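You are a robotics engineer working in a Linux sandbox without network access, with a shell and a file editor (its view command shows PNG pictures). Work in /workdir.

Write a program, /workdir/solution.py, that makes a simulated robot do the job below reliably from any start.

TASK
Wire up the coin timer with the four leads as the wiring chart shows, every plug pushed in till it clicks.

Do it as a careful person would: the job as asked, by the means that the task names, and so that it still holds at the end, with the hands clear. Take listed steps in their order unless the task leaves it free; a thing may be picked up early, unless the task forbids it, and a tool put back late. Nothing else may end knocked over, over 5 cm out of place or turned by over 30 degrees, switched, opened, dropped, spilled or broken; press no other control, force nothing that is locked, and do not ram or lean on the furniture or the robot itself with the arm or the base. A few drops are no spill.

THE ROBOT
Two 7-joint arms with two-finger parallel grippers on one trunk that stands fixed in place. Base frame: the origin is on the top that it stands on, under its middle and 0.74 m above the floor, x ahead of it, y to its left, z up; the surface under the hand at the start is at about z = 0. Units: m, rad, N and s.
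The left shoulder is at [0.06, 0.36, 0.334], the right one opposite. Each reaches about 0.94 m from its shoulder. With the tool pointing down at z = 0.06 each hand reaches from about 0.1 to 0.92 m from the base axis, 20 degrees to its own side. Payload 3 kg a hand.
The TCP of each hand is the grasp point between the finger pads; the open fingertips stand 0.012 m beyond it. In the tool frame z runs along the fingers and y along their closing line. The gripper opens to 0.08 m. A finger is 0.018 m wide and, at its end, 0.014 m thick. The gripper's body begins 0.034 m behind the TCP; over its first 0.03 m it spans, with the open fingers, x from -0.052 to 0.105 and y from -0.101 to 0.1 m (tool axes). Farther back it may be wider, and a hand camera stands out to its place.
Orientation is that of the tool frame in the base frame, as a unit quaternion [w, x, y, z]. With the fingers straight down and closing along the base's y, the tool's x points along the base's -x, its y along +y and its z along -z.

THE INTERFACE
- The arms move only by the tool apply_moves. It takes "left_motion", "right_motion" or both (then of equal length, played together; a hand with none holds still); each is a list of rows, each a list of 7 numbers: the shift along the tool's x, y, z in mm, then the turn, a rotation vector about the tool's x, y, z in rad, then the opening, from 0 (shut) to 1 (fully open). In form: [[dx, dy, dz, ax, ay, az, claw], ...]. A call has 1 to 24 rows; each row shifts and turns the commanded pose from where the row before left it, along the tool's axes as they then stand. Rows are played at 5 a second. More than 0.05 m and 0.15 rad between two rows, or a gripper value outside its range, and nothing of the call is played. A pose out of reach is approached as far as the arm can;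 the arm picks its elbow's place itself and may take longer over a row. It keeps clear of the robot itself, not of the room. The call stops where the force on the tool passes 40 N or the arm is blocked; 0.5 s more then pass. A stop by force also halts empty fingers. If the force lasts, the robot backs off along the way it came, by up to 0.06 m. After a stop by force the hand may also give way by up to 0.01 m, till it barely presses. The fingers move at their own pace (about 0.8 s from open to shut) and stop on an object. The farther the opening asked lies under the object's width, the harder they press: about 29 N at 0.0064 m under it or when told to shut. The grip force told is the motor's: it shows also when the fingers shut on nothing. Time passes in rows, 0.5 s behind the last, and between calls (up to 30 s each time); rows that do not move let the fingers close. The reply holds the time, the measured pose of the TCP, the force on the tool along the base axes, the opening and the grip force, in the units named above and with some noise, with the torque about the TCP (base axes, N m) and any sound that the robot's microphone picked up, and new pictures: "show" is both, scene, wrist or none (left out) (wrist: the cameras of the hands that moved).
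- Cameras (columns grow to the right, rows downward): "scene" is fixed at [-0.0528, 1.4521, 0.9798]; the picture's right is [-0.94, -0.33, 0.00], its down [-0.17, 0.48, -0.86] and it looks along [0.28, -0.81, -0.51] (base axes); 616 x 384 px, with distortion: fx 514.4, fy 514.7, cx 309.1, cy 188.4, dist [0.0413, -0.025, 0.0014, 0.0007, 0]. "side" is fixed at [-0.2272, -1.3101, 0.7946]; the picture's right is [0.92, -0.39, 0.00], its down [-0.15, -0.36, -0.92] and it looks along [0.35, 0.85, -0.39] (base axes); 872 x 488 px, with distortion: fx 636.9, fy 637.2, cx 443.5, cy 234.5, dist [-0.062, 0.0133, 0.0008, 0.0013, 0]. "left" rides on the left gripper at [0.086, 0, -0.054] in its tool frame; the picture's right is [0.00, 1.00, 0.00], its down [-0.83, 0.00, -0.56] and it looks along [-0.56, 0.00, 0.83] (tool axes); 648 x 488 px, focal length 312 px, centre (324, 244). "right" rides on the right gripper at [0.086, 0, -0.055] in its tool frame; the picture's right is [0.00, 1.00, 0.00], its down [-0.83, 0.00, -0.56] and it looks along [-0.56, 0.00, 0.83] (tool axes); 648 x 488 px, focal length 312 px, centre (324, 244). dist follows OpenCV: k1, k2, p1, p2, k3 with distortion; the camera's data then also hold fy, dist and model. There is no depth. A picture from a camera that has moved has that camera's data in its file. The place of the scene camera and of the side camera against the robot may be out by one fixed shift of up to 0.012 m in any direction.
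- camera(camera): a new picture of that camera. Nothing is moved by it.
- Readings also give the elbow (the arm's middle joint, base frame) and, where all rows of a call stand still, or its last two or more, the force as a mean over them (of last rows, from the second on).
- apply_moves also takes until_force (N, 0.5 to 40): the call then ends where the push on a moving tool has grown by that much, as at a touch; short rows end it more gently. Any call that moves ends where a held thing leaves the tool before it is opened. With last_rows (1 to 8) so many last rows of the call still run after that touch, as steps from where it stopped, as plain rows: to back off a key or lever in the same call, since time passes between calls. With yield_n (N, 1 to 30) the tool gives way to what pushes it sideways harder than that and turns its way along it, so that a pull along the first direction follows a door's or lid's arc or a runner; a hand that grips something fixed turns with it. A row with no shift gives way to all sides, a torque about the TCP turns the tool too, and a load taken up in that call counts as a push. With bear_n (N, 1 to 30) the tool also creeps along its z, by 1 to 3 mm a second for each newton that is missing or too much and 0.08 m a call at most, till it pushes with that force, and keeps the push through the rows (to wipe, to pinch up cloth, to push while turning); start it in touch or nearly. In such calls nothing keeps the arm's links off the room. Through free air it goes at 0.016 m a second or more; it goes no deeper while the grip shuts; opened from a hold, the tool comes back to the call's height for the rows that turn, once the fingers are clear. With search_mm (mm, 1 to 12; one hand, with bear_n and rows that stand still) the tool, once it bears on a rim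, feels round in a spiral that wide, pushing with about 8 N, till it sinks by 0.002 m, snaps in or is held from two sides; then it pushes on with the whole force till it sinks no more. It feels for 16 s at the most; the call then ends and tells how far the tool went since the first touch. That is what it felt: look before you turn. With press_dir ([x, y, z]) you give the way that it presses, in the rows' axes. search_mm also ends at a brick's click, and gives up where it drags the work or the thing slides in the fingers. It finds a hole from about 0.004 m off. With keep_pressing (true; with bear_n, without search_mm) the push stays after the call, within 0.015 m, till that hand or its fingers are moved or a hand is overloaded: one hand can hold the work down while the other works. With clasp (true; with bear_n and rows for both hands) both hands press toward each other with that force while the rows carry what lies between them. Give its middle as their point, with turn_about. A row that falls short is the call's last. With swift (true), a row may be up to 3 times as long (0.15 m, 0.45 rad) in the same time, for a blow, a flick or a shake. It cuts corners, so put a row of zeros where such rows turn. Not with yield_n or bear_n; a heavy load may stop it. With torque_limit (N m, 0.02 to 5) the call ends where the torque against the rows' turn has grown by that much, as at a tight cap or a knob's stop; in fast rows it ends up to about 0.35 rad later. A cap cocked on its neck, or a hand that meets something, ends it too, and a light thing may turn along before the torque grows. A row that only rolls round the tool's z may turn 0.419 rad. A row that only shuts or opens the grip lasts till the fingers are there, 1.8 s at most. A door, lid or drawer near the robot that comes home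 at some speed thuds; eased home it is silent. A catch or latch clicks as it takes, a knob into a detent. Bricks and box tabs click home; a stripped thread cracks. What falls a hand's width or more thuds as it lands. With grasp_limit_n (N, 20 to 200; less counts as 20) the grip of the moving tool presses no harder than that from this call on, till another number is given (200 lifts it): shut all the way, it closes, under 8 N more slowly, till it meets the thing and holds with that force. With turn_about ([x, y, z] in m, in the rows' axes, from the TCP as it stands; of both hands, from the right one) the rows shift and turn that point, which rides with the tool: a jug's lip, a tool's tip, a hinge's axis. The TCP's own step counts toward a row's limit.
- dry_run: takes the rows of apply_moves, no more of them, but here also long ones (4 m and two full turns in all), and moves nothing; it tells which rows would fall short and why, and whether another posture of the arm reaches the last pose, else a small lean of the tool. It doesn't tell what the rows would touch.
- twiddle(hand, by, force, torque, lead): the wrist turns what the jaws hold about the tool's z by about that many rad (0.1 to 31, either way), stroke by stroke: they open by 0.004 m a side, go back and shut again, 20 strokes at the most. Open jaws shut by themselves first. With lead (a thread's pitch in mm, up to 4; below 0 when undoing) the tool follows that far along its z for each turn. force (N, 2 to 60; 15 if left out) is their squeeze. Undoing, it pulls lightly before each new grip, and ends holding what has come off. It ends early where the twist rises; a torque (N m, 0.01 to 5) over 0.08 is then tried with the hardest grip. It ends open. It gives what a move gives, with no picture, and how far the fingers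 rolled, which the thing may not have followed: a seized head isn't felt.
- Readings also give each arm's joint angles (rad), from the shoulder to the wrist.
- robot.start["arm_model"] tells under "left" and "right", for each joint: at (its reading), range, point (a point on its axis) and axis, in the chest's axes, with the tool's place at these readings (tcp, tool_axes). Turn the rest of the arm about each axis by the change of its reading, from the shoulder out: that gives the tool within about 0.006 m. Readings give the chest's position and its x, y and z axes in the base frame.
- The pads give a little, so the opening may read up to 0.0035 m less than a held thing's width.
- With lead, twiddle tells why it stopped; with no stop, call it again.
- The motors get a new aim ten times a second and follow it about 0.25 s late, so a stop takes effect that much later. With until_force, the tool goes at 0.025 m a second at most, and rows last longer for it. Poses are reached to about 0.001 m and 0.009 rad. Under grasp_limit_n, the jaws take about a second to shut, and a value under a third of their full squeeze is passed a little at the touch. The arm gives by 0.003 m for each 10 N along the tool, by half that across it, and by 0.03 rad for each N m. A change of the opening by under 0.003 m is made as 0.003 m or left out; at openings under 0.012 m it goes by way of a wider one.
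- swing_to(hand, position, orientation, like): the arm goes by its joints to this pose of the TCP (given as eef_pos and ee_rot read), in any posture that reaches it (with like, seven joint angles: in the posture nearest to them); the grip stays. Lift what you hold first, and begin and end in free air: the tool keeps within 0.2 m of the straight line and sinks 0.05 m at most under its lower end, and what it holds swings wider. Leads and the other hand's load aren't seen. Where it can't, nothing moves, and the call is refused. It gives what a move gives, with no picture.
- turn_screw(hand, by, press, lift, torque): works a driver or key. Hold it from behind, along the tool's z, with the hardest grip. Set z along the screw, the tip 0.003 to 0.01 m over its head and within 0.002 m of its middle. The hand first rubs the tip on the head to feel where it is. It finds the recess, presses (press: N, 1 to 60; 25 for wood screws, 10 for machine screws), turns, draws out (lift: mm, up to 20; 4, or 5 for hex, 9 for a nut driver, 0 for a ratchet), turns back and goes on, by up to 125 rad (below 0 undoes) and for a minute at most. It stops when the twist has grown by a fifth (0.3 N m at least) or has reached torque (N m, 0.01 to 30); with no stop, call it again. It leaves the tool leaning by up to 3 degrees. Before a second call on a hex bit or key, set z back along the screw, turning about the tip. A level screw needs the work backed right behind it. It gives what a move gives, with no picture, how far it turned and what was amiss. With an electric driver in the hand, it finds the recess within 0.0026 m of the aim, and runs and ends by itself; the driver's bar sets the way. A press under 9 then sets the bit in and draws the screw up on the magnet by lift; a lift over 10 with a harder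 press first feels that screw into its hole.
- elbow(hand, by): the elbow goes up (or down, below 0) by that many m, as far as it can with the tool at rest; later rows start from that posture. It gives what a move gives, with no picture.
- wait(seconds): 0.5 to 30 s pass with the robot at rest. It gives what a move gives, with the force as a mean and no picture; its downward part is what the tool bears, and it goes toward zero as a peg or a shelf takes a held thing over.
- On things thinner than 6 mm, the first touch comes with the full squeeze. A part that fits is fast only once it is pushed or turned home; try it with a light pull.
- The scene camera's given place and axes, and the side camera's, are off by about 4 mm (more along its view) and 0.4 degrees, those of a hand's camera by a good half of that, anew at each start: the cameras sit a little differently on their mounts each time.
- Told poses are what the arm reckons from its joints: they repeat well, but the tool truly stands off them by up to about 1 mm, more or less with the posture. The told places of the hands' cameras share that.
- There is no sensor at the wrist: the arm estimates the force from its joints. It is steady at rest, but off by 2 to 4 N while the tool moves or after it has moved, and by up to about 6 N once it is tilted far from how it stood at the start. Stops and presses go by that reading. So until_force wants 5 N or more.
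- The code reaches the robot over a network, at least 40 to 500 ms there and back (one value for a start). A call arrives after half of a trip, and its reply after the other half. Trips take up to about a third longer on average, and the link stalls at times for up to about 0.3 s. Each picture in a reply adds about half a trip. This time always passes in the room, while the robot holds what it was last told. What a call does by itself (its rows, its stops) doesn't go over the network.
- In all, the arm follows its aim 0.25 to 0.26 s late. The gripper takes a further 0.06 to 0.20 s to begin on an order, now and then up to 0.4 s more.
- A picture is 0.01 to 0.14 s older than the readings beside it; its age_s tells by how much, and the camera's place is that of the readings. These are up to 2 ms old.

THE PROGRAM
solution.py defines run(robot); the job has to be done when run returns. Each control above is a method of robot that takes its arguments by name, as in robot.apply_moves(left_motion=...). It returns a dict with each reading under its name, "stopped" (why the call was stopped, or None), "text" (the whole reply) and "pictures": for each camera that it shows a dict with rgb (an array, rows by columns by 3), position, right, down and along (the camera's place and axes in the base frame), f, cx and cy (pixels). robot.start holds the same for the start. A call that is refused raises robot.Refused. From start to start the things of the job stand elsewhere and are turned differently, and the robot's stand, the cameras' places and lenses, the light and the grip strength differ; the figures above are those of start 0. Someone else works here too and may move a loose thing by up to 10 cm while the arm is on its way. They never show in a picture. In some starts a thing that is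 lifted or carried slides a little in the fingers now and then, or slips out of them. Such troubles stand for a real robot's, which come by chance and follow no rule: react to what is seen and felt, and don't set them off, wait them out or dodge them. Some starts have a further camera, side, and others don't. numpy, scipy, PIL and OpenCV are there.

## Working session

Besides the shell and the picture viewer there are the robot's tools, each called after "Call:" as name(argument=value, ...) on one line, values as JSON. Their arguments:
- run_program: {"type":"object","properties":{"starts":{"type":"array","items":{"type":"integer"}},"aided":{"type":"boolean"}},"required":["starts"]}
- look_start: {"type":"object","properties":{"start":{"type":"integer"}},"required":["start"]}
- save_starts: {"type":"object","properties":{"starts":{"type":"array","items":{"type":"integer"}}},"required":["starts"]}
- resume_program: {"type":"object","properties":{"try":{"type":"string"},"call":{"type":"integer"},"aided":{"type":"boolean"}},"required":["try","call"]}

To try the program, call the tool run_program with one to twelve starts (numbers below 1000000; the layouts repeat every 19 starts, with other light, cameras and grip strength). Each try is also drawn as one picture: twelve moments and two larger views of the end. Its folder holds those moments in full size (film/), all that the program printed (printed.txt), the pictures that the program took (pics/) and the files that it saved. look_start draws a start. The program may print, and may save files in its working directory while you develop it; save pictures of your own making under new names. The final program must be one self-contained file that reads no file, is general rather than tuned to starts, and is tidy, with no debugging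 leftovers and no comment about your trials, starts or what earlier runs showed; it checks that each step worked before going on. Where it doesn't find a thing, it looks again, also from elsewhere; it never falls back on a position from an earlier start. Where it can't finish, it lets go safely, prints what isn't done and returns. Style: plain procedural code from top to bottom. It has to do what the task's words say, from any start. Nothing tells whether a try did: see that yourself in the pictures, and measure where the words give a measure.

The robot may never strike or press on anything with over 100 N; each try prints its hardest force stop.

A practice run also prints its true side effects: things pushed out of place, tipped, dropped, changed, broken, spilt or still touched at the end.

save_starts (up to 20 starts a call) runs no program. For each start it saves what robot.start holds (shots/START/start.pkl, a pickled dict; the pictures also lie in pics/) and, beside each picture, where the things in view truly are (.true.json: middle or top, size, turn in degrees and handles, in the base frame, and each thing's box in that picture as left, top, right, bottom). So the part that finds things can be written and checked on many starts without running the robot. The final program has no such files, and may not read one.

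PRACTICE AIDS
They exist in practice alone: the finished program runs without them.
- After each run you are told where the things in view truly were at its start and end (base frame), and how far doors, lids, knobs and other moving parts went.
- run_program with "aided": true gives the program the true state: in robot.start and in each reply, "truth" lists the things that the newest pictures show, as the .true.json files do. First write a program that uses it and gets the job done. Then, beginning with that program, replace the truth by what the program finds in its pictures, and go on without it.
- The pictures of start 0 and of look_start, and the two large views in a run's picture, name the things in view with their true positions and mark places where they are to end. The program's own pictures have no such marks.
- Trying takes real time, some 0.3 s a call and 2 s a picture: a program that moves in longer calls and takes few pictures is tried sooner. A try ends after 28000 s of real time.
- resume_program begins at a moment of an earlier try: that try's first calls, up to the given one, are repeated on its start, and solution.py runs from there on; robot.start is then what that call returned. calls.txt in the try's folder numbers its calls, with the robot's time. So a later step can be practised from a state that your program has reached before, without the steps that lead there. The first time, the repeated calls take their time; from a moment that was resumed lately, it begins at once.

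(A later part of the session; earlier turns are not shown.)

```bash
cd /workdir; cat dev/main.py
```

```text
"""Wire the coin timer: push both plugs of each of the four leads into their ports till they click.

The hand cameras find the rig and the plugs. One arm works at a time while the other waits aside.
After every step the bench is looked over again, and the next step is chosen from what is seen.
Lengths are in metres and angles in degrees, in the base frame, unless a comment says otherwise.
"""
from types import SimpleNamespace

import cv2
import numpy as np
from scipy.spatial.transform import Rotation

# The wiring chart: each lead's two ports, the left one first.
WIRING = {
    'red': ('POWER SUPPLY', 'timer POWER'),
    'yellow': ('COIN ACCEPTOR', 'timer COIN'),
    'green': ('timer LOCK', 'LID LOCK'),
    'blue': ('timer VALVE', 'WATER VALVE'),
}
# The rig: how far each port lies to the left of the timer's middle, and how high.
PORTS = {
    'POWER SUPPLY': .267, 'COIN ACCEPTOR': .163, 'timer POWER': .0727, 'timer LOCK': .0242,
    'timer COIN': -.0242, 'timer VALVE': -.0727, 'LID LOCK': -.163, 'WATER VALVE': -.267,
}
PORT_Z = .0422
# The leads: the range of hues of each, which ones have flat tips, and a plug's body.
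HUES = {'red': (-14, 12), 'yellow': (45, 70), 'green': (98, 150), 'blue': (215, 242)}
FLAT = ('yellow', 'green')
BODY = np.array([.028, .016, .014])

# A plug is held at its rear, fingers leaning forward, so that the hand stays clear of the boxes.
LEAN = 30
HOLD = np.array([-.0125, 0, .0092])
OPEN, AJAR, SHUT = .08, .026, 0.
CARRY_Z = .09
PARKED = np.array([0, -.1, -1.15, 1.9, 0, 1.4, -.8])
# Edges of a dark finger pad in mm (tool axes, y from its inner face): from, to, outward.
PAD_EDGES = [
    ((9, 9.6, -4), (9, 9.6, 9), (0, 1, 0)),
    ((8, 8.55, -5), (-8, 9.25, -4.6), (0, 1, 0)),
    ((9, 1, 10.1), (9, 8.5, 10.1), (0, 0, 1)),
    ((-9, 1.5, -4.6), (-9, 8, -4.6), (0, 0, -1)),
    ((-9, .7, -3), (-9, .7, 2), (0, -1, 0)),
]
X, Y, Z = np.eye(3)
norm = np.linalg.norm


class Stuck(Exception):
    """The work cannot go on."""


# ---------------------------------------------------------------- geometry

def grid(*axes):
    return np.stack(np.meshgrid(*axes, indexing='ij'), -1)


def ramp(value, zero, one):
    return np.clip((value - zero) / (one - zero), 0, 1)


def wrap(angle):
    return (angle + 180) % 360 - 180


def turned(heading, rise=0):
    """Axes whose x points along a heading and rises by an angle."""
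    return Rotation.from_euler('ZY', [heading, -rise], degrees=True).as_matrix()


def tool(heading, lean):
    """The tool's axes with the fingers leaning from straight down toward a heading."""
    return turned(heading, lean) @ np.diag([-1., 1, -1])


def turn_between(a, b):
    return Rotation.from_matrix(a.T @ b).as_rotvec()


def steps(path, shift, turn):
    """A path of poses (place, axes), cut into steps no longer than shift and turn (rad)."""
    poses = [path[0]]
    for (p, a), (q, b) in zip(path, path[1:]):
        spin = turn_between(a, b)
        count = int(max(norm(q - p) / shift, norm(spin) / turn)) + 1
        for part in np.arange(1, count + 1) / count:
            poses.append((p + (q - p) * part, a @ Rotation.from_rotvec(spin * part).as_matrix()))
    return poses


def port_place(s, port):
    return np.array([s.face, s.middle + PORTS[port], PORT_Z])


def seated_plug(s, port):
    """A plug is [x, y, z, heading] of its body's middle."""
    return np.append(port_place(s, port) - X * BODY[0] / 2, 0)


# ---------------------------------------------------------------- room for the hand and the arm

def hand_boxes(opening):
    """The hand as boxes (low corner, high corner) in the tool's axes."""
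    half = opening * 500
    boxes = [((-20, -101, -105), (20, 101, -36)), ((-52, -17, -88), (-20, 17, -45)),
             ((76, -14, -80), (104, 14, -48)), ((-45, -75, -230), (45, 75, -105))]
    for side in (1, -1):
        boxes += [((-9, side * half, -6), (9, side * (half + 14), 11)),
                  ((-10, side * (half + 9), -36), (10, side * (half + 26), -16))]
    return np.sort(np.array(boxes), axis=1) / 1000


def hand_points(places, axes, opening):
    points = np.concatenate([grid(*np.linspace(*box, 3).T).reshape(-1, 3) for box in hand_boxes(opening)])
    return points @ axes.transpose(0, 2, 1) + places[:, None]


def room(s, points):
    """How far points are from the rig, from all that stands beyond and beside it, and from the arms' feet."""
    x, y, z = np.moveaxis(points - [s.face, s.middle, 0], -1, 0)
    foot = np.hypot(points[..., 0] - .06, np.abs(points[..., 1]) - .36)
    return np.min([
        np.max([-.016 - x, np.abs(y) - .33, z - .011], 0),
        np.max([-x, np.abs(y) - .31, z - .135], 0),
        np.maximum(.08 - x, z - .35),
        np.maximum(y + .374, z - .26),
        np.maximum(.58 - y, z - .35),
        np.maximum(foot - .085, z - .45),
    ], 0)


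def hand_fits(s, path, opening, plugs=(), margin=.002):
    """Whether the hand goes along a path without meeting the bench, the rig or these plugs."""
    places, axes = map(np.array, zip(*steps(path, .008, .08)))
    points = hand_points(places, axes, opening)
    if points[..., 2].min() < 0 or room(s, points).min() < margin:
        return False
    boxes = hand_boxes(opening)
    for plug in plugs:
        skin = grid(np.linspace(-.02, .02, 7), [-.006, 0, .006], [0, .006]).reshape(-1, 3)
        local = (plug[:3] + skin @ turned(plug[3]).T - places[:, None]) @ axes
        local = local.reshape(-1, 1, 3)
        if ((local > boxes[:, 0]) & (local < boxes[:, 1])).all(2).any():
            return False
    return True


def arm_shape(s, hand, joints):
    """For rows of joint angles: the tool's place and axes, and a point and the axis of each joint."""
    model = s.robot.start['arm_model'][hand]
    turn = np.tile(np.array(s.robot.start['chest axes']).T, (len(joints), 1, 1))
    shift = np.array(s.robot.start['chest position'])
    points, axes = [], []
    for point, axis, angle in zip(model['point'], model['axis'], (joints - model['at']).T):
        points.append(turn @ point + shift)
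        axes.append(turn @ axis)
        turn = turn @ Rotation.from_rotvec(np.outer(angle, axis) / norm(axis)).as_matrix()
        shift = points[-1] - turn @ point
    return turn @ model['tcp'] + shift, turn @ np.array(model['tool_axes']).T, np.stack(points, 1), np.stack(axes, 1)


def arm_room(s, points):
    """The least room round the forearm and the wrist; the elbow has to stay high and off the trunk."""
    forearm = np.linspace(points[:, 3], points[:, 4], 5, axis=1)
    links = np.concatenate([forearm, points[:, 6:]], 1)
    return np.min([room(s, links).min(1) - .06, points[:, 3, 2] - .33, points[:, 3, 0] + .08], 0)


def reach(s, hand, joints, pose, rounds):
    """Least joint steps to a pose, as the arm takes them: the new joints, and how far (rad) from trouble."""
    low, high = np.array(s.robot.start['arm_model'][hand]['range']).T
    for _ in range(rounds):
        place, axes, points, spins = arm_shape(s, hand, joints)
        miss = np.c_[pose[0] - place, Rotation.from_matrix(pose[1] @ axes.transpose(0, 2, 1)).as_rotvec()]
        effect = np.concatenate([np.cross(spins, place[:, None] - points), spins], 2)
        square = effect.transpose(0, 2, 1) @ effect + 1e-5 * np.eye(6)
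        step = (effect @ np.linalg.solve(square, miss[..., None]))[..., 0]
        joints = np.clip(joints + step * .4 / np.maximum(np.abs(step).max(1, keepdims=True), .4), low, high)
    slack = np.minimum(np.minimum(joints - low, high - joints).min(1), 10 * arm_room(s, points))
    return joints, np.where(norm(miss, axis=1) < .002, slack, -1)


def postures(s, path, hands):
    """Hands and first postures from which a path can be followed, the easiest first."""
    found = []
    for hand in hands:
        now = np.array(s.now[hand + '_joint angles'])
        seeds = s.dice.uniform([-1.5, -1, -2, 1, -2.8, -.5, -3.6], [2.8, 1.5, 2.5, 3, 2.8, 2, 2], (300, 7))
        first, slack = reach(s, hand, np.vstack([now, seeds]), path[0], 30)
        joints = first
        for pose in steps(path, .025, .1):
            if (slack > .1).any():
                first, joints, slack = (rows[slack > .1] for rows in (first, joints, slack))
                joints, here = reach(s, hand, joints, pose, 3)
                slack = np.minimum(slack, here)
        worth = np.minimum(slack, .45) - .025 * np.abs(first - now).max(1) + .05 * (hand == s.hand)
        found += [(worth[row], hand, first[row]) for row in np.flatnonzero(slack > .1)]
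    choices = []
    for _, hand, posture in sorted(found, key=lambda choice: -choice[0]):
        if all(hand != other or np.abs(posture - like).max() > .6 for other, like in choices):
            choices.append((hand, posture))
    return choices


# ---------------------------------------------------------------- moving

def tool_pose(s, hand=None):
    hand = hand or s.hand
    w, *xyz = s.now[hand + '_ee_rot']
    return np.array(s.now[hand + '_eef_pos']), Rotation.from_quat([*xyz, w]).as_matrix()


def width(s):
    return s.now[s.hand + '_width']


def play(s, rows, **options):
    """Plays rows with the working hand; tells whether they ran through."""
    for first in range(0, len(rows), 24):
        s.now = s.robot.apply_moves(**{s.hand + '_motion': rows[first:first + 24]}, **options)
        s.clicked |= 'snap' in str(s.now.get('heard'))
        if s.now['stopped']:
            return False
    return True


def rows_along(s, path, opening, shift, turn):
    poses = steps([tool_pose(s)] + path, shift, turn)
    return np.array([[*(a.T @ (q - p) * 1000), *turn_between(a, b), min(opening / OPEN, 1)]
                     for (p, a), (q, b) in zip(poses, poses[1:])]).tolist()


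def move(s, path, opening, shift=.025, **options):
    """Moves the working hand along a path of poses; tells whether it got to the end."""
    through = play(s, rows_along(s, path, opening, shift, .12), **options)
    place, axes = tool_pose(s)
    return through and norm(place - path[-1][0]) < .004 and norm(turn_between(axes, path[-1][1])) < .04


def in_reach(s, path):
    """Whether the arm itself reckons that it can follow a path from where it stands."""
    cuts = (rows_along(s, path, AJAR, shift, 5 * shift) for shift in (.04, .07, .12, 1))
    rows = next(rows for rows in cuts if len(rows) <= 24)
    return 'fall short' not in s.robot.dry_run(**{s.hand + '_motion': rows})['text']


def grip(s, opening):
    play(s, [[0] * 6 + [opening / OPEN]] * 2)


def swing(s, goal, pose=None):
    """Takes the working arm through free air to a posture, in hops short enough to know its way."""
    now = np.array(s.now[s.hand + '_joint angles'])
    low, high = np.array(s.robot.start['arm_model'][s.hand]['range']).T
    for spread in np.linspace(0, .8, 80):
        via = np.clip((now + goal) / 2 + s.dice.normal(0, spread, 7), low + .1, high - .1)
        places, axes, points, _ = arm_shape(s, s.hand, np.r_[np.linspace(now, via, 25), np.linspace(via, goal, 25)])
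        outline = hand_points(places, axes, OPEN)
        clear = np.min([room(s, outline).min(1), outline[..., 2].min(1) - .1, arm_room(s, points) + .03], 0)
        if clear.min() > min(.025, clear[0] - .003, clear[-1] - .003):
            break
    else:
        return False
    route = [now, via, goal] if spread else [now, goal]
    hops = np.concatenate([np.linspace(a, b, int(np.abs(b - a).max() / .9) + 2)[1:] for a, b in zip(route, route[1:])])
    poses = list(zip(*arm_shape(s, s.hand, hops)[:2]))
    for hop, (place, axes) in zip(hops, poses[:-1] + [pose or poses[-1]]):
        quaternion = np.roll(Rotation.from_matrix(axes).as_quat(), 1)
        try:
            s.now = s.robot.swing_to(hand=s.hand, position=place.tolist(), orientation=quaternion.tolist(), like=hop.tolist())
        except s.robot.Refused:
            return False
        if s.now['stopped']:
            return False
    return True


def heading_of(axes):
    return np.degrees(np.arctan2(-axes[0, 1], axes[1, 1]))


def rise(s):
    """Takes the working hand back from the rig and up into free air."""
    place, axes = tool_pose(s)
    if place[2] < .19:
        back = place - axes @ Z * .03 + Z * .01
        move(s, [(back, axes), (np.append(back[:2], .21), axes)], width(s), .02)


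def begin(s, path, hands=('left', 'right')):
    """Brings a hand that can follow a path to its first pose, with the other arm parked."""
    for hand, posture in postures(s, path, hands)[:5]:
        if hand != s.hand and swing(s, PARKED):
            s.hand = hand
        if hand == s.hand and swing(s, posture, path[0]) and (len(path) == 1 or in_reach(s, path[1:])):
            return True
    return False


# ---------------------------------------------------------------- seeing

def project(camera, points):
    rays = points - camera['position']
    depth = np.maximum(rays @ camera['along'], .001)
    return np.stack([camera['cx'] - .5 + camera['f'] * (rays @ camera['right']) / depth,
                     camera['cy'] - .5 + camera['f'] * (rays @ camera['down']) / depth], -1)


def sample(camera, image, points, border=cv2.BORDER_CONSTANT):
    """The image's values at a two-dimensional array of points in space."""
    pixels = project(camera, points).astype(np.float32)
    return cv2.remap(image, pixels[..., 0], pixels[..., 1], cv2.INTER_LINEAR, borderMode=border)


def bench_points(s):
    """The bench in front of the rig, at the height of a plug's middle, every 2 mm."""
    return grid(np.arange(.08, s.face - .008, .002), s.middle + np.arange(-.38, .56, .002), [BODY[2] / 2])[:, :, 0]


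def colour_masks(s, camera):
    """For each lead, how much each pixel looks like it (0 to 1). The bench serves as the grey."""
    rgb = cv2.GaussianBlur(camera['rgb'].astype(np.float32), (0, 0), .7)
    bench = sample(camera, rgb, bench_points(s)[::5, ::5])
    grey = np.median(np.r_[bench[bench.min(2) > 0], [[128] * 3]], 0)
    hue, saturation, value = cv2.split(cv2.cvtColor(rgb * np.float32(grey.mean() / grey), cv2.COLOR_RGB2HSV))
    vivid = ramp(saturation, .14, .32) * ramp(saturation * value, 10, 30)
    vivid = np.maximum(vivid, .8 * ramp(saturation, .06, .14) * ramp(value, 150, 190))
    # Yellow in the shade has the hue of wood, but is purer.
    hue += 12 * ramp(saturation, .68, .82) * ((hue > 25) & (hue < 48))
    return {colour: vivid * ramp(np.abs(wrap(hue - (low + high) / 2)), (high - low) / 2 + 5, (high - low) / 2)
            for colour, (low, high) in HUES.items()}


def picture(s):
    """A new picture of the working hand's camera, with its corrected place and its colour masks."""
    camera = dict(s.robot.camera(camera=s.hand)['pictures'][s.hand])
    for key in ('position', 'right', 'down', 'along'):
        camera[key] = np.array(camera[key], float)
    camera['grey'] = np.log(camera['rgb'].astype(np.float32).mean(2) + 20)
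    camera['position'] += tool_pose(s)[1] @ s.camera_shift[s.hand]
    camera['masks'] = colour_masks(s, camera)
    return camera


def check_camera(s):
    """Finds how far the camera sits off its told place, from where it sees the open hand's pads."""
< truncated lines 349-461 >
...divide(*plug_cover(camera, plug, image)))
        plug, quality = max((fit_plug([camera], colour, guess + [0, 0, 0, flip]) for flip in (0, 180)), key=lambda pair: pair[1])
        if quality > .4 and all(norm(plug[:2] - other[:2]) > .013 for _, other in found):
            found.append((quality, np.append(plug[:3], wrap(plug[3]))))
    return [plug for _, plug in sorted(found, key=lambda pair: -pair[0])]


def follow_cable(camera, colour, plug):
    """Places and headings along the cable behind a plug, as far as it is clearly seen."""
    place, heading = plug[:3] * [1, 1, 0] + turned(plug[3]) @ [-.024, 0, .003], plug[3]
    trail = []
    for _ in range(16):
        headings = heading + np.arange(-24, 25, 3)
        backward = -np.array([turned(guess) @ X for guess in headings])
        ahead = place + backward[:, None] * np.linspace(.004, .022, 10)[:, None]
        seen = sample(camera, camera['masks'][colour], ahead).mean(1)
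        best = (seen - .002 * np.abs(headings - heading)).argmax()
        if seen[best] < .15:
            break
        place, heading = place + backward[best] * .01, headings[best]
        trail.append(np.append(place, heading))
    return trail


def clutter(camera, colour, spot, length, breadth):
    """The share of a patch of the bench round a spot that other leads cover."""
    patch = grid(np.arange(-length, length, .001), np.arange(-breadth, breadth, .001), [0])[:, :, 0]
    others = sum(mask for other, mask in camera['masks'].items() if other != colour)
    return float((sample(camera, others, spot[:3] + patch @ turned(spot[3]).T) > .4).mean())


# ---------------------------------------------------------------- looking the bench over

def go_to(s, pose):
    """Takes whichever hand suits to a pose in free air."""
    rise(s)
    return begin(s, [pose], [s.hand]) or begin(s, [pose])


def get_ready(s):
    """Lifts both hands, checks their cameras and parks them."""
    for s.hand in ('left', 'right'):
        place, axes = tool_pose(s)
        move(s, [(np.append(place[:2], max(place[2], .44)), axes)], OPEN)
    for s.hand in ('left', 'right'):
        checked = check_camera(s)
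        if not any(swing(s, PARKED) for _ in range(3)):
            raise Stuck('an arm cannot be moved aside')
        if not checked:
            check_camera(s)


def find_rig(s):
    """Finds the timer from high up, then measures it from nearer by."""
    for x, y in ((.28, .1), (.28, -.1), (.28, .3), (.2, .1), (.36, 0), (.36, .2)):
        if not go_to(s, (np.array([x, y, .38]), tool(0, 0))):
            continue
        quality, face, middle = find_timer(picture(s), np.arange(.28, .7, .004), np.arange(-.3, .5, .002))
        if quality < .4:
            continue
        unknown, s.face, s.middle = (s.face, s.middle), face, middle
        if go_to(s, (np.array([face - .11, middle, .21]), tool(0, 12))):
            around = np.arange(-.02, .02, .0005)
            quality, s.face, s.middle = find_timer(picture(s), face + around, middle + around)
            if quality > .55:
                return
        s.face, s.middle = unknown
    raise Stuck('the timer was not found')


def survey(s, offset):
    """Looks down on the bench: which ports hold their plug, and where the loose plugs lie."""
    if not go_to(s, (np.array([s.face - .09, s.middle + .03, .36]) + offset, tool(0, -34))):
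        raise Stuck('no arm reaches over the bench')
    s.view = picture(s)
    s.filled, s.loose = set(), {}
    for colour, ports in WIRING.items():
        for port in ports:
            share = np.divide(*plug_cover(s.view, seated_plug(s, port), s.view['masks'][colour]))
            if share > (.25 if port in s.home else .55):
                s.filled.add(port)
        seated = [seated_plug(s, port) for port in ports if port in s.filled]
        s.loose[colour] = find_plugs(s, s.view, colour, seated)[:2 - len(seated)]
    s.home &= s.filled


def plugs_besides(s, plug):
    """Every plug on the bench or in a port but this one."""
    plugs = sum(s.loose.values(), []) + [seated_plug(s, port) for port in s.filled]
    return [other for other in plugs if norm(other[:3] - plug[:3]) > .01]


def open_steps(s):
    """The connections still to make as (colour, plug, port), the most promising first."""
    costs = []
    for colour, plugs in s.loose.items():
        ports = [port for port in WIRING[colour] if port not in s.filled]
        plugs = sorted(plugs, key=lambda plug: -plug[1])
        if len(plugs) < len(ports):
            ports = sorted(ports, key=lambda port: -sum(abs(port_place(s, port)[1] - plug[1]) for plug in plugs))
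        for plug, port in zip(plugs, ports):
            y = port_place(s, port)[1]
            side = 1 if port == WIRING[colour][0] else -1
            crossing = sum(ramp(side * (other[1] - y), -.08, .02) for other in plugs if other is not plug)
            covering = sum(ramp(abs(other[1] - y), .06, .035) * ramp(s.face - other[0], .16, .11)
                           for others in s.loose.values() for other in others if other is not plug)
            crowded = ramp(clutter(s.view, colour, plug, .022, .03), 0, .03)
            cost = 2 * crossing + covering + 1.5 * crowded + .6 * len(ports) + .7 * s.setbacks[colour]
            costs.append((cost, colour, plug, port))
    return [step[1:] for step in sorted(costs, key=lambda step: step[0])]


def free_spots(s, colour, port, plug):
    """Places in front of the rig where a plug can be laid down facing it, the best first."""
    partners = [other for other in s.loose[colour] if other is not plug]
    partners += [seated_plug(s, other) for other in WIRING[colour] if other in s.filled]
    side = 1 if port == WIRING[colour][0] else -1
    costs = []
    for back, left in grid([.08, .1, .12, .14, .16], np.arange(-.25, .35, .015)).reshape(-1, 2):
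        spot = np.array([s.face - back, s.middle + left, BODY[2] / 2, 0])
        cost = 20 * clutter(s.view, colour, spot, .035, .04) + 2 * abs(left - PORTS[port]) + 2 * abs(back - .1)
        for other in partners:
            apart = norm(spot[:2] - other[:2])
            cost += 20 * ramp(apart, .22, .3) + 3 * ramp(side * (spot[1] - other[1]), .09, .03)
        cost += sum(ramp(abs(spot[1] - seated_plug(s, other)[1]), .06, .03) * ramp(back, .15, .1) for other in s.filled)
        costs.append((cost, spot))
    return [spot for _, spot in sorted(costs, key=lambda pair: pair[0])]


# ---------------------------------------------------------------- handling a plug

def holding(plug, offset=(0, 0, 0), lean=LEAN):
    """The tool's pose that holds a plug for plugging in, shifted in the plug's axes."""
    return plug[:3] + turned(plug[3]) @ (HOLD + offset), tool(plug[3], lean)


def way_down(plug):
    """From a look at a plug from above, by way of a close look, to the grip on it."""
    top = (holding(plug, (-.02, 0, 0))[0] * [1, 1, 0] + Z * .2, tool(plug[3], 10))
    return [top, holding(plug, (-.022, 0, .05)), holding(plug, (-.008, 0, .02)), holding(plug)]


def way_over(s, plug, port):
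    """From the grip on a plug to just before a port and a little under it, where the port shows."""
    goal = seated_plug(s, port)
    return [holding(plug), holding(plug, (-.008, 0, .02)), holding(plug, (-.02, 0, CARRY_Z - .016)),
            holding(goal, (-.05, 0, CARRY_Z - .05)), holding(goal, (-.04, 0, 0)), holding(goal, (-.028, 0, -.014))]


def pick_up(s, colour, plug):
    """From above a plug, measures it twice and grips it; gives where it lay, or None."""
    above = picture(s)
    seen = [other for other in find_plugs(s, above, colour) if norm(other[:2] - plug[:2]) < .015]
    if not seen or abs(wrap(seen[0][3] - plug[3])) > 20:
        return None
    others = plugs_besides(s, plug)
    if not move(s, way_down(seen[0])[1:2], AJAR, .03):
        return None
    close = picture(s)
    plug, _ = fit_plug([above, close], colour, seen[0], free=(0, 1, 2, 3))
    if np.divide(*plug_cover(close, plug, evidence(close, colour))) < .5:
        return None
    plug[2] = max(BODY[2] / 2, plug[2] - .001)
    if not hand_fits(s, way_down(plug)[1:], AJAR - .003, others, 0):
        return None
    if not move(s, way_down(plug)[2:], AJAR, .008, until_force=8):
        return None
    grip(s, SHUT)
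    if width(s) < .011 or width(s) > .0172:
        grip(s, AJAR)
        return None
    return plug


def in_hand(s, camera, colour):
    """How far the held plug sits above its proper place in the fingers; None if it is not there."""
    place, axes = tool_pose(s)
    heading = heading_of(axes)
    proper = np.append(place - turned(heading) @ HOLD, heading)
    plug, quality = fit_plug([camera], colour, proper, free=(2,))
    return plug[2] - proper[2] if quality > .3 and width(s) > .011 else None


def lay_down(s, colour, plug, port):
    """Lays the held plug on a free spot of the bench, and lets go."""
    here = tool_pose(s)
    clear = (np.array([min(here[0][0], s.face - .07), here[0][1], here[0][2]]), here[1])
    for spot in free_spots(s, colour, port, plug)[:25] if width(s) > .003 else []:
        path = [here, clear, (np.append(clear[0][:2], CARRY_Z), here[1]), holding(spot, (0, 0, CARRY_Z - .016)), holding(spot)]
        if hand_fits(s, path[1:], AJAR, plugs_besides(s, plug)) and in_reach(s, path[1:]):
            move(s, path[1:2], SHUT, .01)
            move(s, path[2:4], SHUT, .02, until_force=14)
            move(s, path[4:], SHUT, .008, until_force=6)
            break
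    grip(s, AJAR)


def push(s):
    """Pushes the held plug along x, feeling for the hole, till it clicks or goes no farther."""
    s.clicked = False
    forward = tool_pose(s)[1].T @ X
    play(s, [[0] * 7] * 5, bear_n=26, search_mm=4, press_dir=forward.tolist())
    return s.clicked


def connect(s, colour, plug, port):
    """Takes a plug from the bench to its port. Gives None if the hand cannot do that from here."""
    goal = seated_plug(s, port)
    down, over, others = way_down(plug), way_over(s, plug, port), plugs_besides(s, plug)
    if not (hand_fits(s, down, AJAR - .003, others) and hand_fits(s, over[:-1], BODY[1], others)):
        return None
    if not begin(s, down + over[1:] + [holding(goal)]):
        return None
    lay = pick_up(s, colour, plug)
    if lay is None:
        return False
    over = way_over(s, lay, port)
    arrived = move(s, over[1:-1], SHUT, .02, until_force=14)
    move(s, over[-1:] if arrived else [tool_pose(s)], SHUT, .008, until_force=8)
    camera = picture(s)
    raised = in_hand(s, camera, colour)
    if arrived and raised is not None and abs(raised) < .004:
        middle, quality = find_port(camera, port_place(s, port), colour in FLAT)
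        if quality > .4:
            goal[1:3] = middle[1:]
        tip = .012 if colour in FLAT else .009
        for gap in (.008, .003):
            move(s, [holding(goal, (-tip - gap, 0, -raised))], SHUT, .01)
        if push(s):
            s.home.add(port)
            grip(s, AJAR)
            return True
    lay_down(s, colour, plug, port)
    return False


def shift_aside(s, colour, plug, port):
    """Moves a plug that cannot be taken as it lies to a free spot, by its body or by its cable."""
    others = plugs_besides(s, plug)
    holds = [(plug, 0.)] + [(place, .034 + .01 * count) for count, place in enumerate(follow_cable(s.view, colour, plug))][1:]
    spots = free_spots(s, colour, port, plug)[:12:3]
    for (place, behind), lean, flip in ((hold, lean, flip) for hold in holds for lean in (0, 15) for flip in (0, 180)):
        if clutter(s.view, colour, place, .016, .032) > .01 or (flip and abs(wrap(place[3])) < 70):
            continue
        height = .0125 + lean * .00012
        grab = (np.append(place[:2], height), tool(place[3] + flip, lean))
        down = [(grab[0] + Z * .19, grab[1]), (grab[0] + Z * .05, grab[1]), grab]
        if not hand_fits(s, down, AJAR, others + [plug] * (behind > 0)):
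            continue
        for spot in spots:
            end = (np.array([spot[0] - min(behind, .08), spot[1], height + .001]), tool(flip, lean))
            drawn = grab[0] + turned(place[3]) @ [-.03 * (behind > 0), 0, .008]
            over = [grab, (drawn, grab[1]), (drawn + Z * .06, grab[1]), (end[0] + Z * .068, end[1]), end]
            if hand_fits(s, over, BODY[1], others) and begin(s, down + over[1:]):
                return carry_aside(s, colour, plug, down, over)
    return None


def carry_aside(s, colour, plug, down, over):
    """Grips a lead at the end of one way, if it still lies there, and lets it go at the end of another."""
    move(s, down[1:2], AJAR, .03)
    camera = picture(s)
    under = down[-1][0] * [1, 1, 0] + grid(*[np.arange(-.006, .0061, .001)] * 2, [.004])[:, :, 0]
    if sample(camera, camera['masks'][colour], under).mean() < .1:
        return False
    move(s, down[2:], AJAR, .008, until_force=7)
    grip(s, SHUT)
    held = width(s) > .001
    if held and move(s, over[1:-1], SHUT, .02, until_force=12):
        move(s, over[-1:], SHUT, .008, until_force=7)
    elif held:
        place, axes = tool_pose(s)
        move(s, [(np.append(place[:2], over[-1][0][2]), axes)], SHUT, .008, until_force=7)
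    grip(s, AJAR)
    return held


def next_step(s):
    """Makes one connection, or else prepares one. Tells whether anything could be tried."""
    todo = open_steps(s)
    for colour, plug, port in todo:
        if s.setbacks[colour] % 3 == 2 or clutter(s.view, colour, plug, .02, .028) > .03:
            continue
        done = connect(s, colour, plug, port)
        if done is not None:
            s.setbacks[colour] = 0 if done else s.setbacks[colour] + 1
            return True
    for colour, plug, port in todo:
        if shift_aside(s, colour, plug, port) is not None:
            s.setbacks[colour] += 1
            return True
    return False


def wire_up(s):
    views = [(0, 0, 0), (-.02, .14, -.06), (-.02, -.14, -.06), (-.06, 0, .03)]
    idle = 0
    for _ in range(45):
        survey(s, np.array(views[idle % len(views)]))
        if len(s.home) == len(PORTS):
            return
        idle = 0 if next_step(s) else idle + 1
        if idle > 2 * len(views):
            raise Stuck('no plug is found that a hand can take')
    raise Stuck('too many setbacks')


def run(robot):
    # Till the rig is found, it is taken to stand close by, so that the hands keep high.
    s = SimpleNamespace(robot=robot, now=robot.start, hand='left', face=.3, middle=.1, home=set(), clicked=False,
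                        camera_shift={'left': np.zeros(3), 'right': np.zeros(3)},
                        setbacks=dict.fromkeys(WIRING, 0), dice=np.random.default_rng(0))
    try:
        get_ready(s)
        find_rig(s)
        wire_up(s)
        print('All four leads are plugged in.')
    except (Stuck, robot.Refused) as reason:
        grip(s, AJAR)
        rise(s)
        print(f'Stopped: {reason}. Not plugged in: {", ".join(sorted(set(PORTS) - s.home))}.')
```

```bash
cd /workdir; cat dev/hook.py; cat dev/lg.py; cat dev/mk.sh; ls runs; ls dev; cat dev/sheet.py
```

```text
# ======== development logging
import time as _t, pickle as _pk
_LOG=open('log.txt','w');_G=globals();_S=[None];_T=[None];_N=[0]
def _f(v):
    if isinstance(v,np.ndarray):
        if v.shape==(4,): return '[%.1f %.1f %.1f %.0f]'%(*v[:3]*1000,v[3])
        if v.shape==(3,): return '[%.1f %.1f %.1f]'%tuple(v*1000)
        return str(np.round(v,2).tolist())
    if isinstance(v,(float,np.floating)): return '%.4g'%v
    if isinstance(v,(list,tuple)): return '('+' '.join(_f(x) for x in v)+')'
    if isinstance(v,(dict,SimpleNamespace)): return ''
    return str(v)
def log(*a): print('%6.1f #%d'%(_S[0].now['time'] if _S[0] else 0,_N[0]),*[_f(x) for x in a],file=_LOG,flush=True)
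def _truth(col=None):
    T=_T[0]
    if not T: return []
    T=T['things'] if isinstance(T,dict) else T;o=[]
    for t in T:
        if 'plug' in t['name'] and (col is None or col in t['name']):
            c=t['name'].split()[0];h=t['yaw']+90;g=np.append(np.array(t['centre'])+turned(h)@X*(-.003 if c in FLAT else -.0014),wrap(h))
            o.append((c[0],g,t['tilt'],round((t['foot_top_z'][1]-t['foot_top_z'][0])*1000)))
    return o
def _wrap(name,pre=None,post=None):
    f=_G[name]
    def g(*a,**k):
        if a and isinstance(a[0],SimpleNamespace): _S[0]=a[0]
        if pre: pre(*a,**k)
        r=f(*a,**k)
        if post: post(r,*a,**k)
        return r
    _G[name]=g
class _R:
    def __init__(o,r): o.r=r;o.start=r.start;o.Refused=r.Refused
    def __getattr__(o,n):
        def g(**k):
            _N[0]+=1
            try: r=getattr(o.r,n)(**k)
            except o.r.Refused as e: log('  !refused',n,str(e)[:150]);raise
            if n=='camera': _T[0]=r.get('truth');return r
            if n=='dry_run':
                if 'short' in r['text']: log('  !dry',r['text'][:200].replace('\n',' '))
                return r
            x=[l for l in r['text'].split('\n') if not l.startswith(('left_','right_','time','chest','stopped')) and 'joints allow' not in l]
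            if r.get('stopped') or x: log('  !',n,(r.get('stopped') or '')[:110].replace('stopped in ',''),' '.join(x)[:170],r.get(_S[0].hand+'_force'))
            return r
        return g
def _near(col,p):
    T=_truth(col)
    return min(T,key=lambda t:norm(t[1][:3]-p[:3])) if T else None
def _survey(r,s,o):
    log('SURVEY home',len(s.home),'filled',len(s.filled),*[(c[0],*p) for c,p in s.loose.items() if p])
    bad=[t for t in _truth() if t[1][2]<.03 and (abs(t[2]-90)>2 or t[3]!=14 or t[1][2]>.008 or min([norm(t[1][:2]-p[:2])+abs(wrap(t[1][3]-p[3]))/3000 for ps in s.loose.values() for p in ps]+[1])>.008)]
    if bad: log('   odd',*bad)
def _inhand(r,s,cam,col):
    p=tool_pose(s)[0]-HOLD;t=_near(col,p);log('  inhand',r if r is None else r*1000,'w',width(s)*1000,*(('true',t[1][:3]-p,t[2]) if t else ()))
_wrap('survey',post=_survey)
_wrap('check_camera',post=lambda r,s:log('camera',s.hand,r,s.camera_shift[s.hand]))
_wrap('find_timer',post=lambda r,*a:log('timer',r))
_wrap('find_port',post=lambda r,c,p,f:log('  port',r[0]-p,r[1]))
_wrap('in_hand',post=_inhand)
_wrap('connect',post=lambda r,s,c,p,port:log('CONNECT',c,p,port,s.hand,r))
_wrap('shift_aside',post=lambda r,s,c,p,port:log('SHIFT',c,p,port,s.hand,r))
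_wrap('lay_down',pre=lambda *a:log('  laydown'))
_wrap('swing',post=lambda r,s,g,p=None:r or log('  swing failed',s.hand,np.array(s.now[s.hand+'_joint angles']),g))
_wrap('postures',post=lambda r,s,p,*a:len(p)>1 and log('  arm',len(r),r[:1]))
_wrap('pick_up',post=lambda r,s,c,p:log('  pick',r,'w',width(s)*1000,'true',_near(c,p)))
_wrap('push',pre=lambda s:setattr(s,'_p',tool_pose(s)[0]),post=lambda r,s:log('  push',r,tool_pose(s)[0]-s._p,'x',(tool_pose(s)[0][0]-s.face)*1000))
_wrap('move',post=lambda r,s,p,*a,**k:r or log('  move short',tool_pose(s)[0]-p[-1][0],norm(turn_between(tool_pose(s)[1],p[-1][1]))))
_run=run
def run(robot):
    t=_t.time();_run(_R(robot));log('END real',_t.time()-t,'cpu',_t.process_time())
import sys,glob
# lg.py start [run]: the newest log of a start
d=sorted(glob.glob('/workdir/runs/%s_start%s'%(sys.argv[2] if len(sys.argv)>2 else '*',sys.argv[1])))[-1];print(d)
for l in open(d+'/log.txt'):
    if 'it sank and bears again' in l and 'snap' in l: continue
    print(l.rstrip()[:330])
cd /workdir; cat dev/main.py dev/hook.py > solution.py; python -m py_compile solution.py
002_start0
003_start0
003_start1
003_start10
003_start11
003_start2
003_start3
003_start4
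003_start5
003_start6
003_start7
003_start8
003_start9
004_start12
004_start13
004_start14
004_start15
004_start16
004_start17
004_start18
005_start0
006_start0
007_start0
008_start0
009_start0
010_start0
011_start0
012_start0
bk.py
cam.py
hook.py
kin.py
lg.py
lib0.py
lib1.py
lib2.py
m0.jpg
m1.jpg
m_left.jpg
m_right.jpg
m_scene.jpg
m_side.jpg
main.py
mk.sh
mont.py
per.py
res.npy
s.png
sheet.py
show.py
survey.pkl
t1.py
t10.py
t11.py
t12.py
t13.py
t14.py
t2.py
t3.py
t4.py
t5.py
t6.py
t7.py
t8.py
t9.py
import sys,cv2,numpy as np
# sheet.py out cols scale rot files...
out,cols,sc,rot=sys.argv[1],int(sys.argv[2]),float(sys.argv[3]),int(sys.argv[4])
ims=[]
for f in sys.argv[5:]:
    im=cv2.imread(f)
    if rot: im=im[::-1,::-1]
    im=cv2.resize(im,(int(648*sc),int(488*sc)),interpolation=cv2.INTER_CUBIC if sc>1 else cv2.INTER_AREA)
    cv2.putText(im,f.split('/')[-1][:-4],(5,18),0,.6,(0,255,255),2);ims.append(im)
while len(ims)%cols: ims.append(ims[0]*0)
cv2.imwrite(out,np.vstack([np.hstack(ims[r:r+cols]) for r in range(0,len(ims),cols)]))
```

```bash
cd /workdir; sed -n 345,465p dev/main.py
```

```text
def check_camera(s):
    """Finds how far the camera sits off its told place, from where it sees the open hand's pads."""
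    camera = picture(s)
    place, axes = tool_pose(s)
    points = np.concatenate([np.linspace(a, b, 8) for a, b, _ in PAD_EDGES]) / 1000 + Y * width(s) / 2
    outward = np.repeat([edge[2] for edge in PAD_EDGES], 8, 0) / 1000
    points, outward = (np.r_[v, v * [1, -1, 1]] @ axes.T for v in (points, outward))
    shift = np.zeros(3)
    for span, gap in ((.01, 1.2), (.0016, .5), (.0004, .4)):
        shifts = shift + grid(*[np.linspace(-span, span, 21)] * 3).reshape(-1, 1, 3)
        inner, outer = (sample(camera, camera['grey'], place + points + side * outward - shifts) for side in (-gap, gap))
        contrast = np.tanh(2 * (outer - inner)).mean(1)
        shift = shifts[contrast.argmax(), 0]
    if contrast.max() > .55:
        s.camera_shift[s.hand] += axes.T @ shift
    return contrast.max() > .55


def port_rim(flat, across, up):
    """A port's bright rim (0 to 1) at these distances from its middle."""
    off = np.maximum(np.abs(across) - .0073, np.abs(up) - .0057) if flat else np.hypot(across, up) - .004
    return np.exp(-(off / .0008) ** 2).astype(np.float32)


def find_timer(camera, faces, middles):
    """Where the picture shows the timer's row of four ports: how well, x of the face, y of the middle."""
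    step = middles[1] - middles[0]
    across, ups = np.arange(-.094, .094, step), np.arange(-.024, .0145, step)
    y, z = np.moveaxis(grid(across, ups), -1, 0)
    drawing = np.full(y.shape + (3,), (25, 70, 115), np.float32)
    for colour, ports in WIRING.items():
        for offset in (PORTS[port] for port in ports if port.startswith('timer')):
            drawing[(np.abs(y - offset) < .014) & (np.abs(z) < .013)] = 20
            drawing += 70 * port_rim(colour in FLAT, y - offset, z)[..., None]
    ys = middles[0] + across[0] + step * np.arange(len(middles) + len(across) - 1)
    found = []
    for face in faces:
        front = sample(camera, camera['rgb'].astype(np.float32), grid([face], ys, PORT_Z + ups)[0])
        match = cv2.matchTemplate(front, drawing, cv2.TM_CCOEFF_NORMED)[:, 0] * ramp(front.std(), 3, 6)
        found.append((match.max(), face, middles[match.argmax()]))
    return max(found)


def find_port(camera, place, flat):
    """A port's middle on the face near the place given, and how well it is seen."""
    inner, outer = np.arange(-36, 37) * .00025, np.arange(-52, 53) * .00025
    front = sample(camera, camera['grey'], place + grid([0], outer, outer)[0])
    rim = port_rim(flat, *np.moveaxis(grid(inner, inner), -1, 0))
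    _, quality, _, (up, across) = cv2.minMaxLoc(cv2.matchTemplate(front, rim, cv2.TM_CCOEFF_NORMED))
    return place + np.array([0, across - 16, up - 16]) * .00025, quality


def plug_outline(camera, plug):
    """A plug's body and the start of its cable, as two convex outlines in the picture."""
    body = grid(*np.outer(BODY / 2 - .0004, [-1, 1])).reshape(-1, 3)
    ring = np.array([[0, 1, 0], [0, 0, 1], [0, -1, 0], [0, 0, -1]])
    tail = np.r_[ring * .004 - X * .014, ring * .0022 - X * .032]
    axes = turned(plug[3])
    return [cv2.convexHull((project(camera, plug[:3] + part @ axes.T) * 16).astype(np.int32)) for part in (body, tail)]


def plug_cover(camera, plug, image):
    """The image's sum within a plug's outline, and the outline's area."""
    parts = plug_outline(camera, plug)
    corners = np.concatenate(parts)[:, 0] // 16
    low = np.clip(corners.min(0) - 2, 0, np.array(image.shape[::-1]) - 1)
    patch = image[low[1]:max(corners[:, 1].max() + 3, low[1] + 1), low[0]:max(corners[:, 0].max() + 3, low[0] + 1)]
    inside = np.zeros(patch.shape, np.uint8)
    for part in parts:
        cv2.fillConvexPoly(inside, (part - low * 16).astype(np.int32), 255, cv2.LINE_AA, 4)
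    return float((patch * inside).sum()) / 255, cv2.contourArea(parts[0]) / 256 * 1.25


def evidence(camera, colour):
    """1 where a pixel has the lead's colour, 0 where another lead may hide it, else -1."""
    masks = camera['masks']
    return cv2.GaussianBlur(2 * masks[colour] - 1 + sum(masks[other] for other in masks if other != colour), (0, 0), .8)


def fit_plug(cameras, colour, plug, free=(0, 1, 3)):
    """Shifts and turns a plug till its outline fits the pictures best; gives it, and how well it fits."""
    views = [(camera, evidence(camera, colour)) for camera in cameras]
    areas = [plug_cover(camera, plug, image)[1] for camera, image in views]

    def fit(guess):
        return np.mean([plug_cover(camera, guess, image)[0] / area for (camera, image), area in zip(views, areas)])

    best = fit(plug)
    for size in (1, .5, .25, .12):
        changes = np.diag([.002, .002, .002, 8])[list(free)] * size
        for _ in range(12):
            score, guess = max(((fit(plug + change), plug + change) for change in np.r_[changes, -changes]), key=lambda pair: pair[0])
            if score <= best:
                break
            best, plug = score, guess
    return plug, best


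def find_plugs(s, camera, colour, seated=()):
    """The plugs of a lead that lie on the bench in this picture, the clearest first."""
    image = evidence(camera, colour)
    mask = camera['masks'][colour].copy()
    for plug in seated:
        cv2.fillConvexPoly(mask, plug_outline(camera, plug)[0], 0, cv2.LINE_8, 4)
    bench = bench_points(s)
    top = sample(camera, mask, bench, cv2.BORDER_REPLICATE)
    blobs = cv2.GaussianBlur(top, (0, 0), 2.5) - 1.5 * cv2.blur(top, (31, 31))
    found = []
    for _ in range(4):
        at = np.unravel_index(blobs.argmax(), blobs.shape)
        if blobs[at] < .2:
            break
        blobs[norm(bench - bench[at], axis=2) < .02] = 0
        guesses = [np.append(bench[at], heading) for heading in range(-180, 180, 15)]
        guess = max(guesses, key=lambda plug: np.divide(*plug_cover(camera, plug, image)))
        plug, quality = max((fit_plug([camera], colour, guess + [0, 0, 0, flip]) for flip in (0, 180)), key=lambda pair: pair[1])
        if quality > .4 and all(norm(plug[:2] - other[:2]) > .013 for _, other in found):
            found.append((quality, np.append(plug[:3], wrap(plug[3]))))
    return [plug for _, plug in sorted(found, key=lambda pair: -pair[0])]
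```

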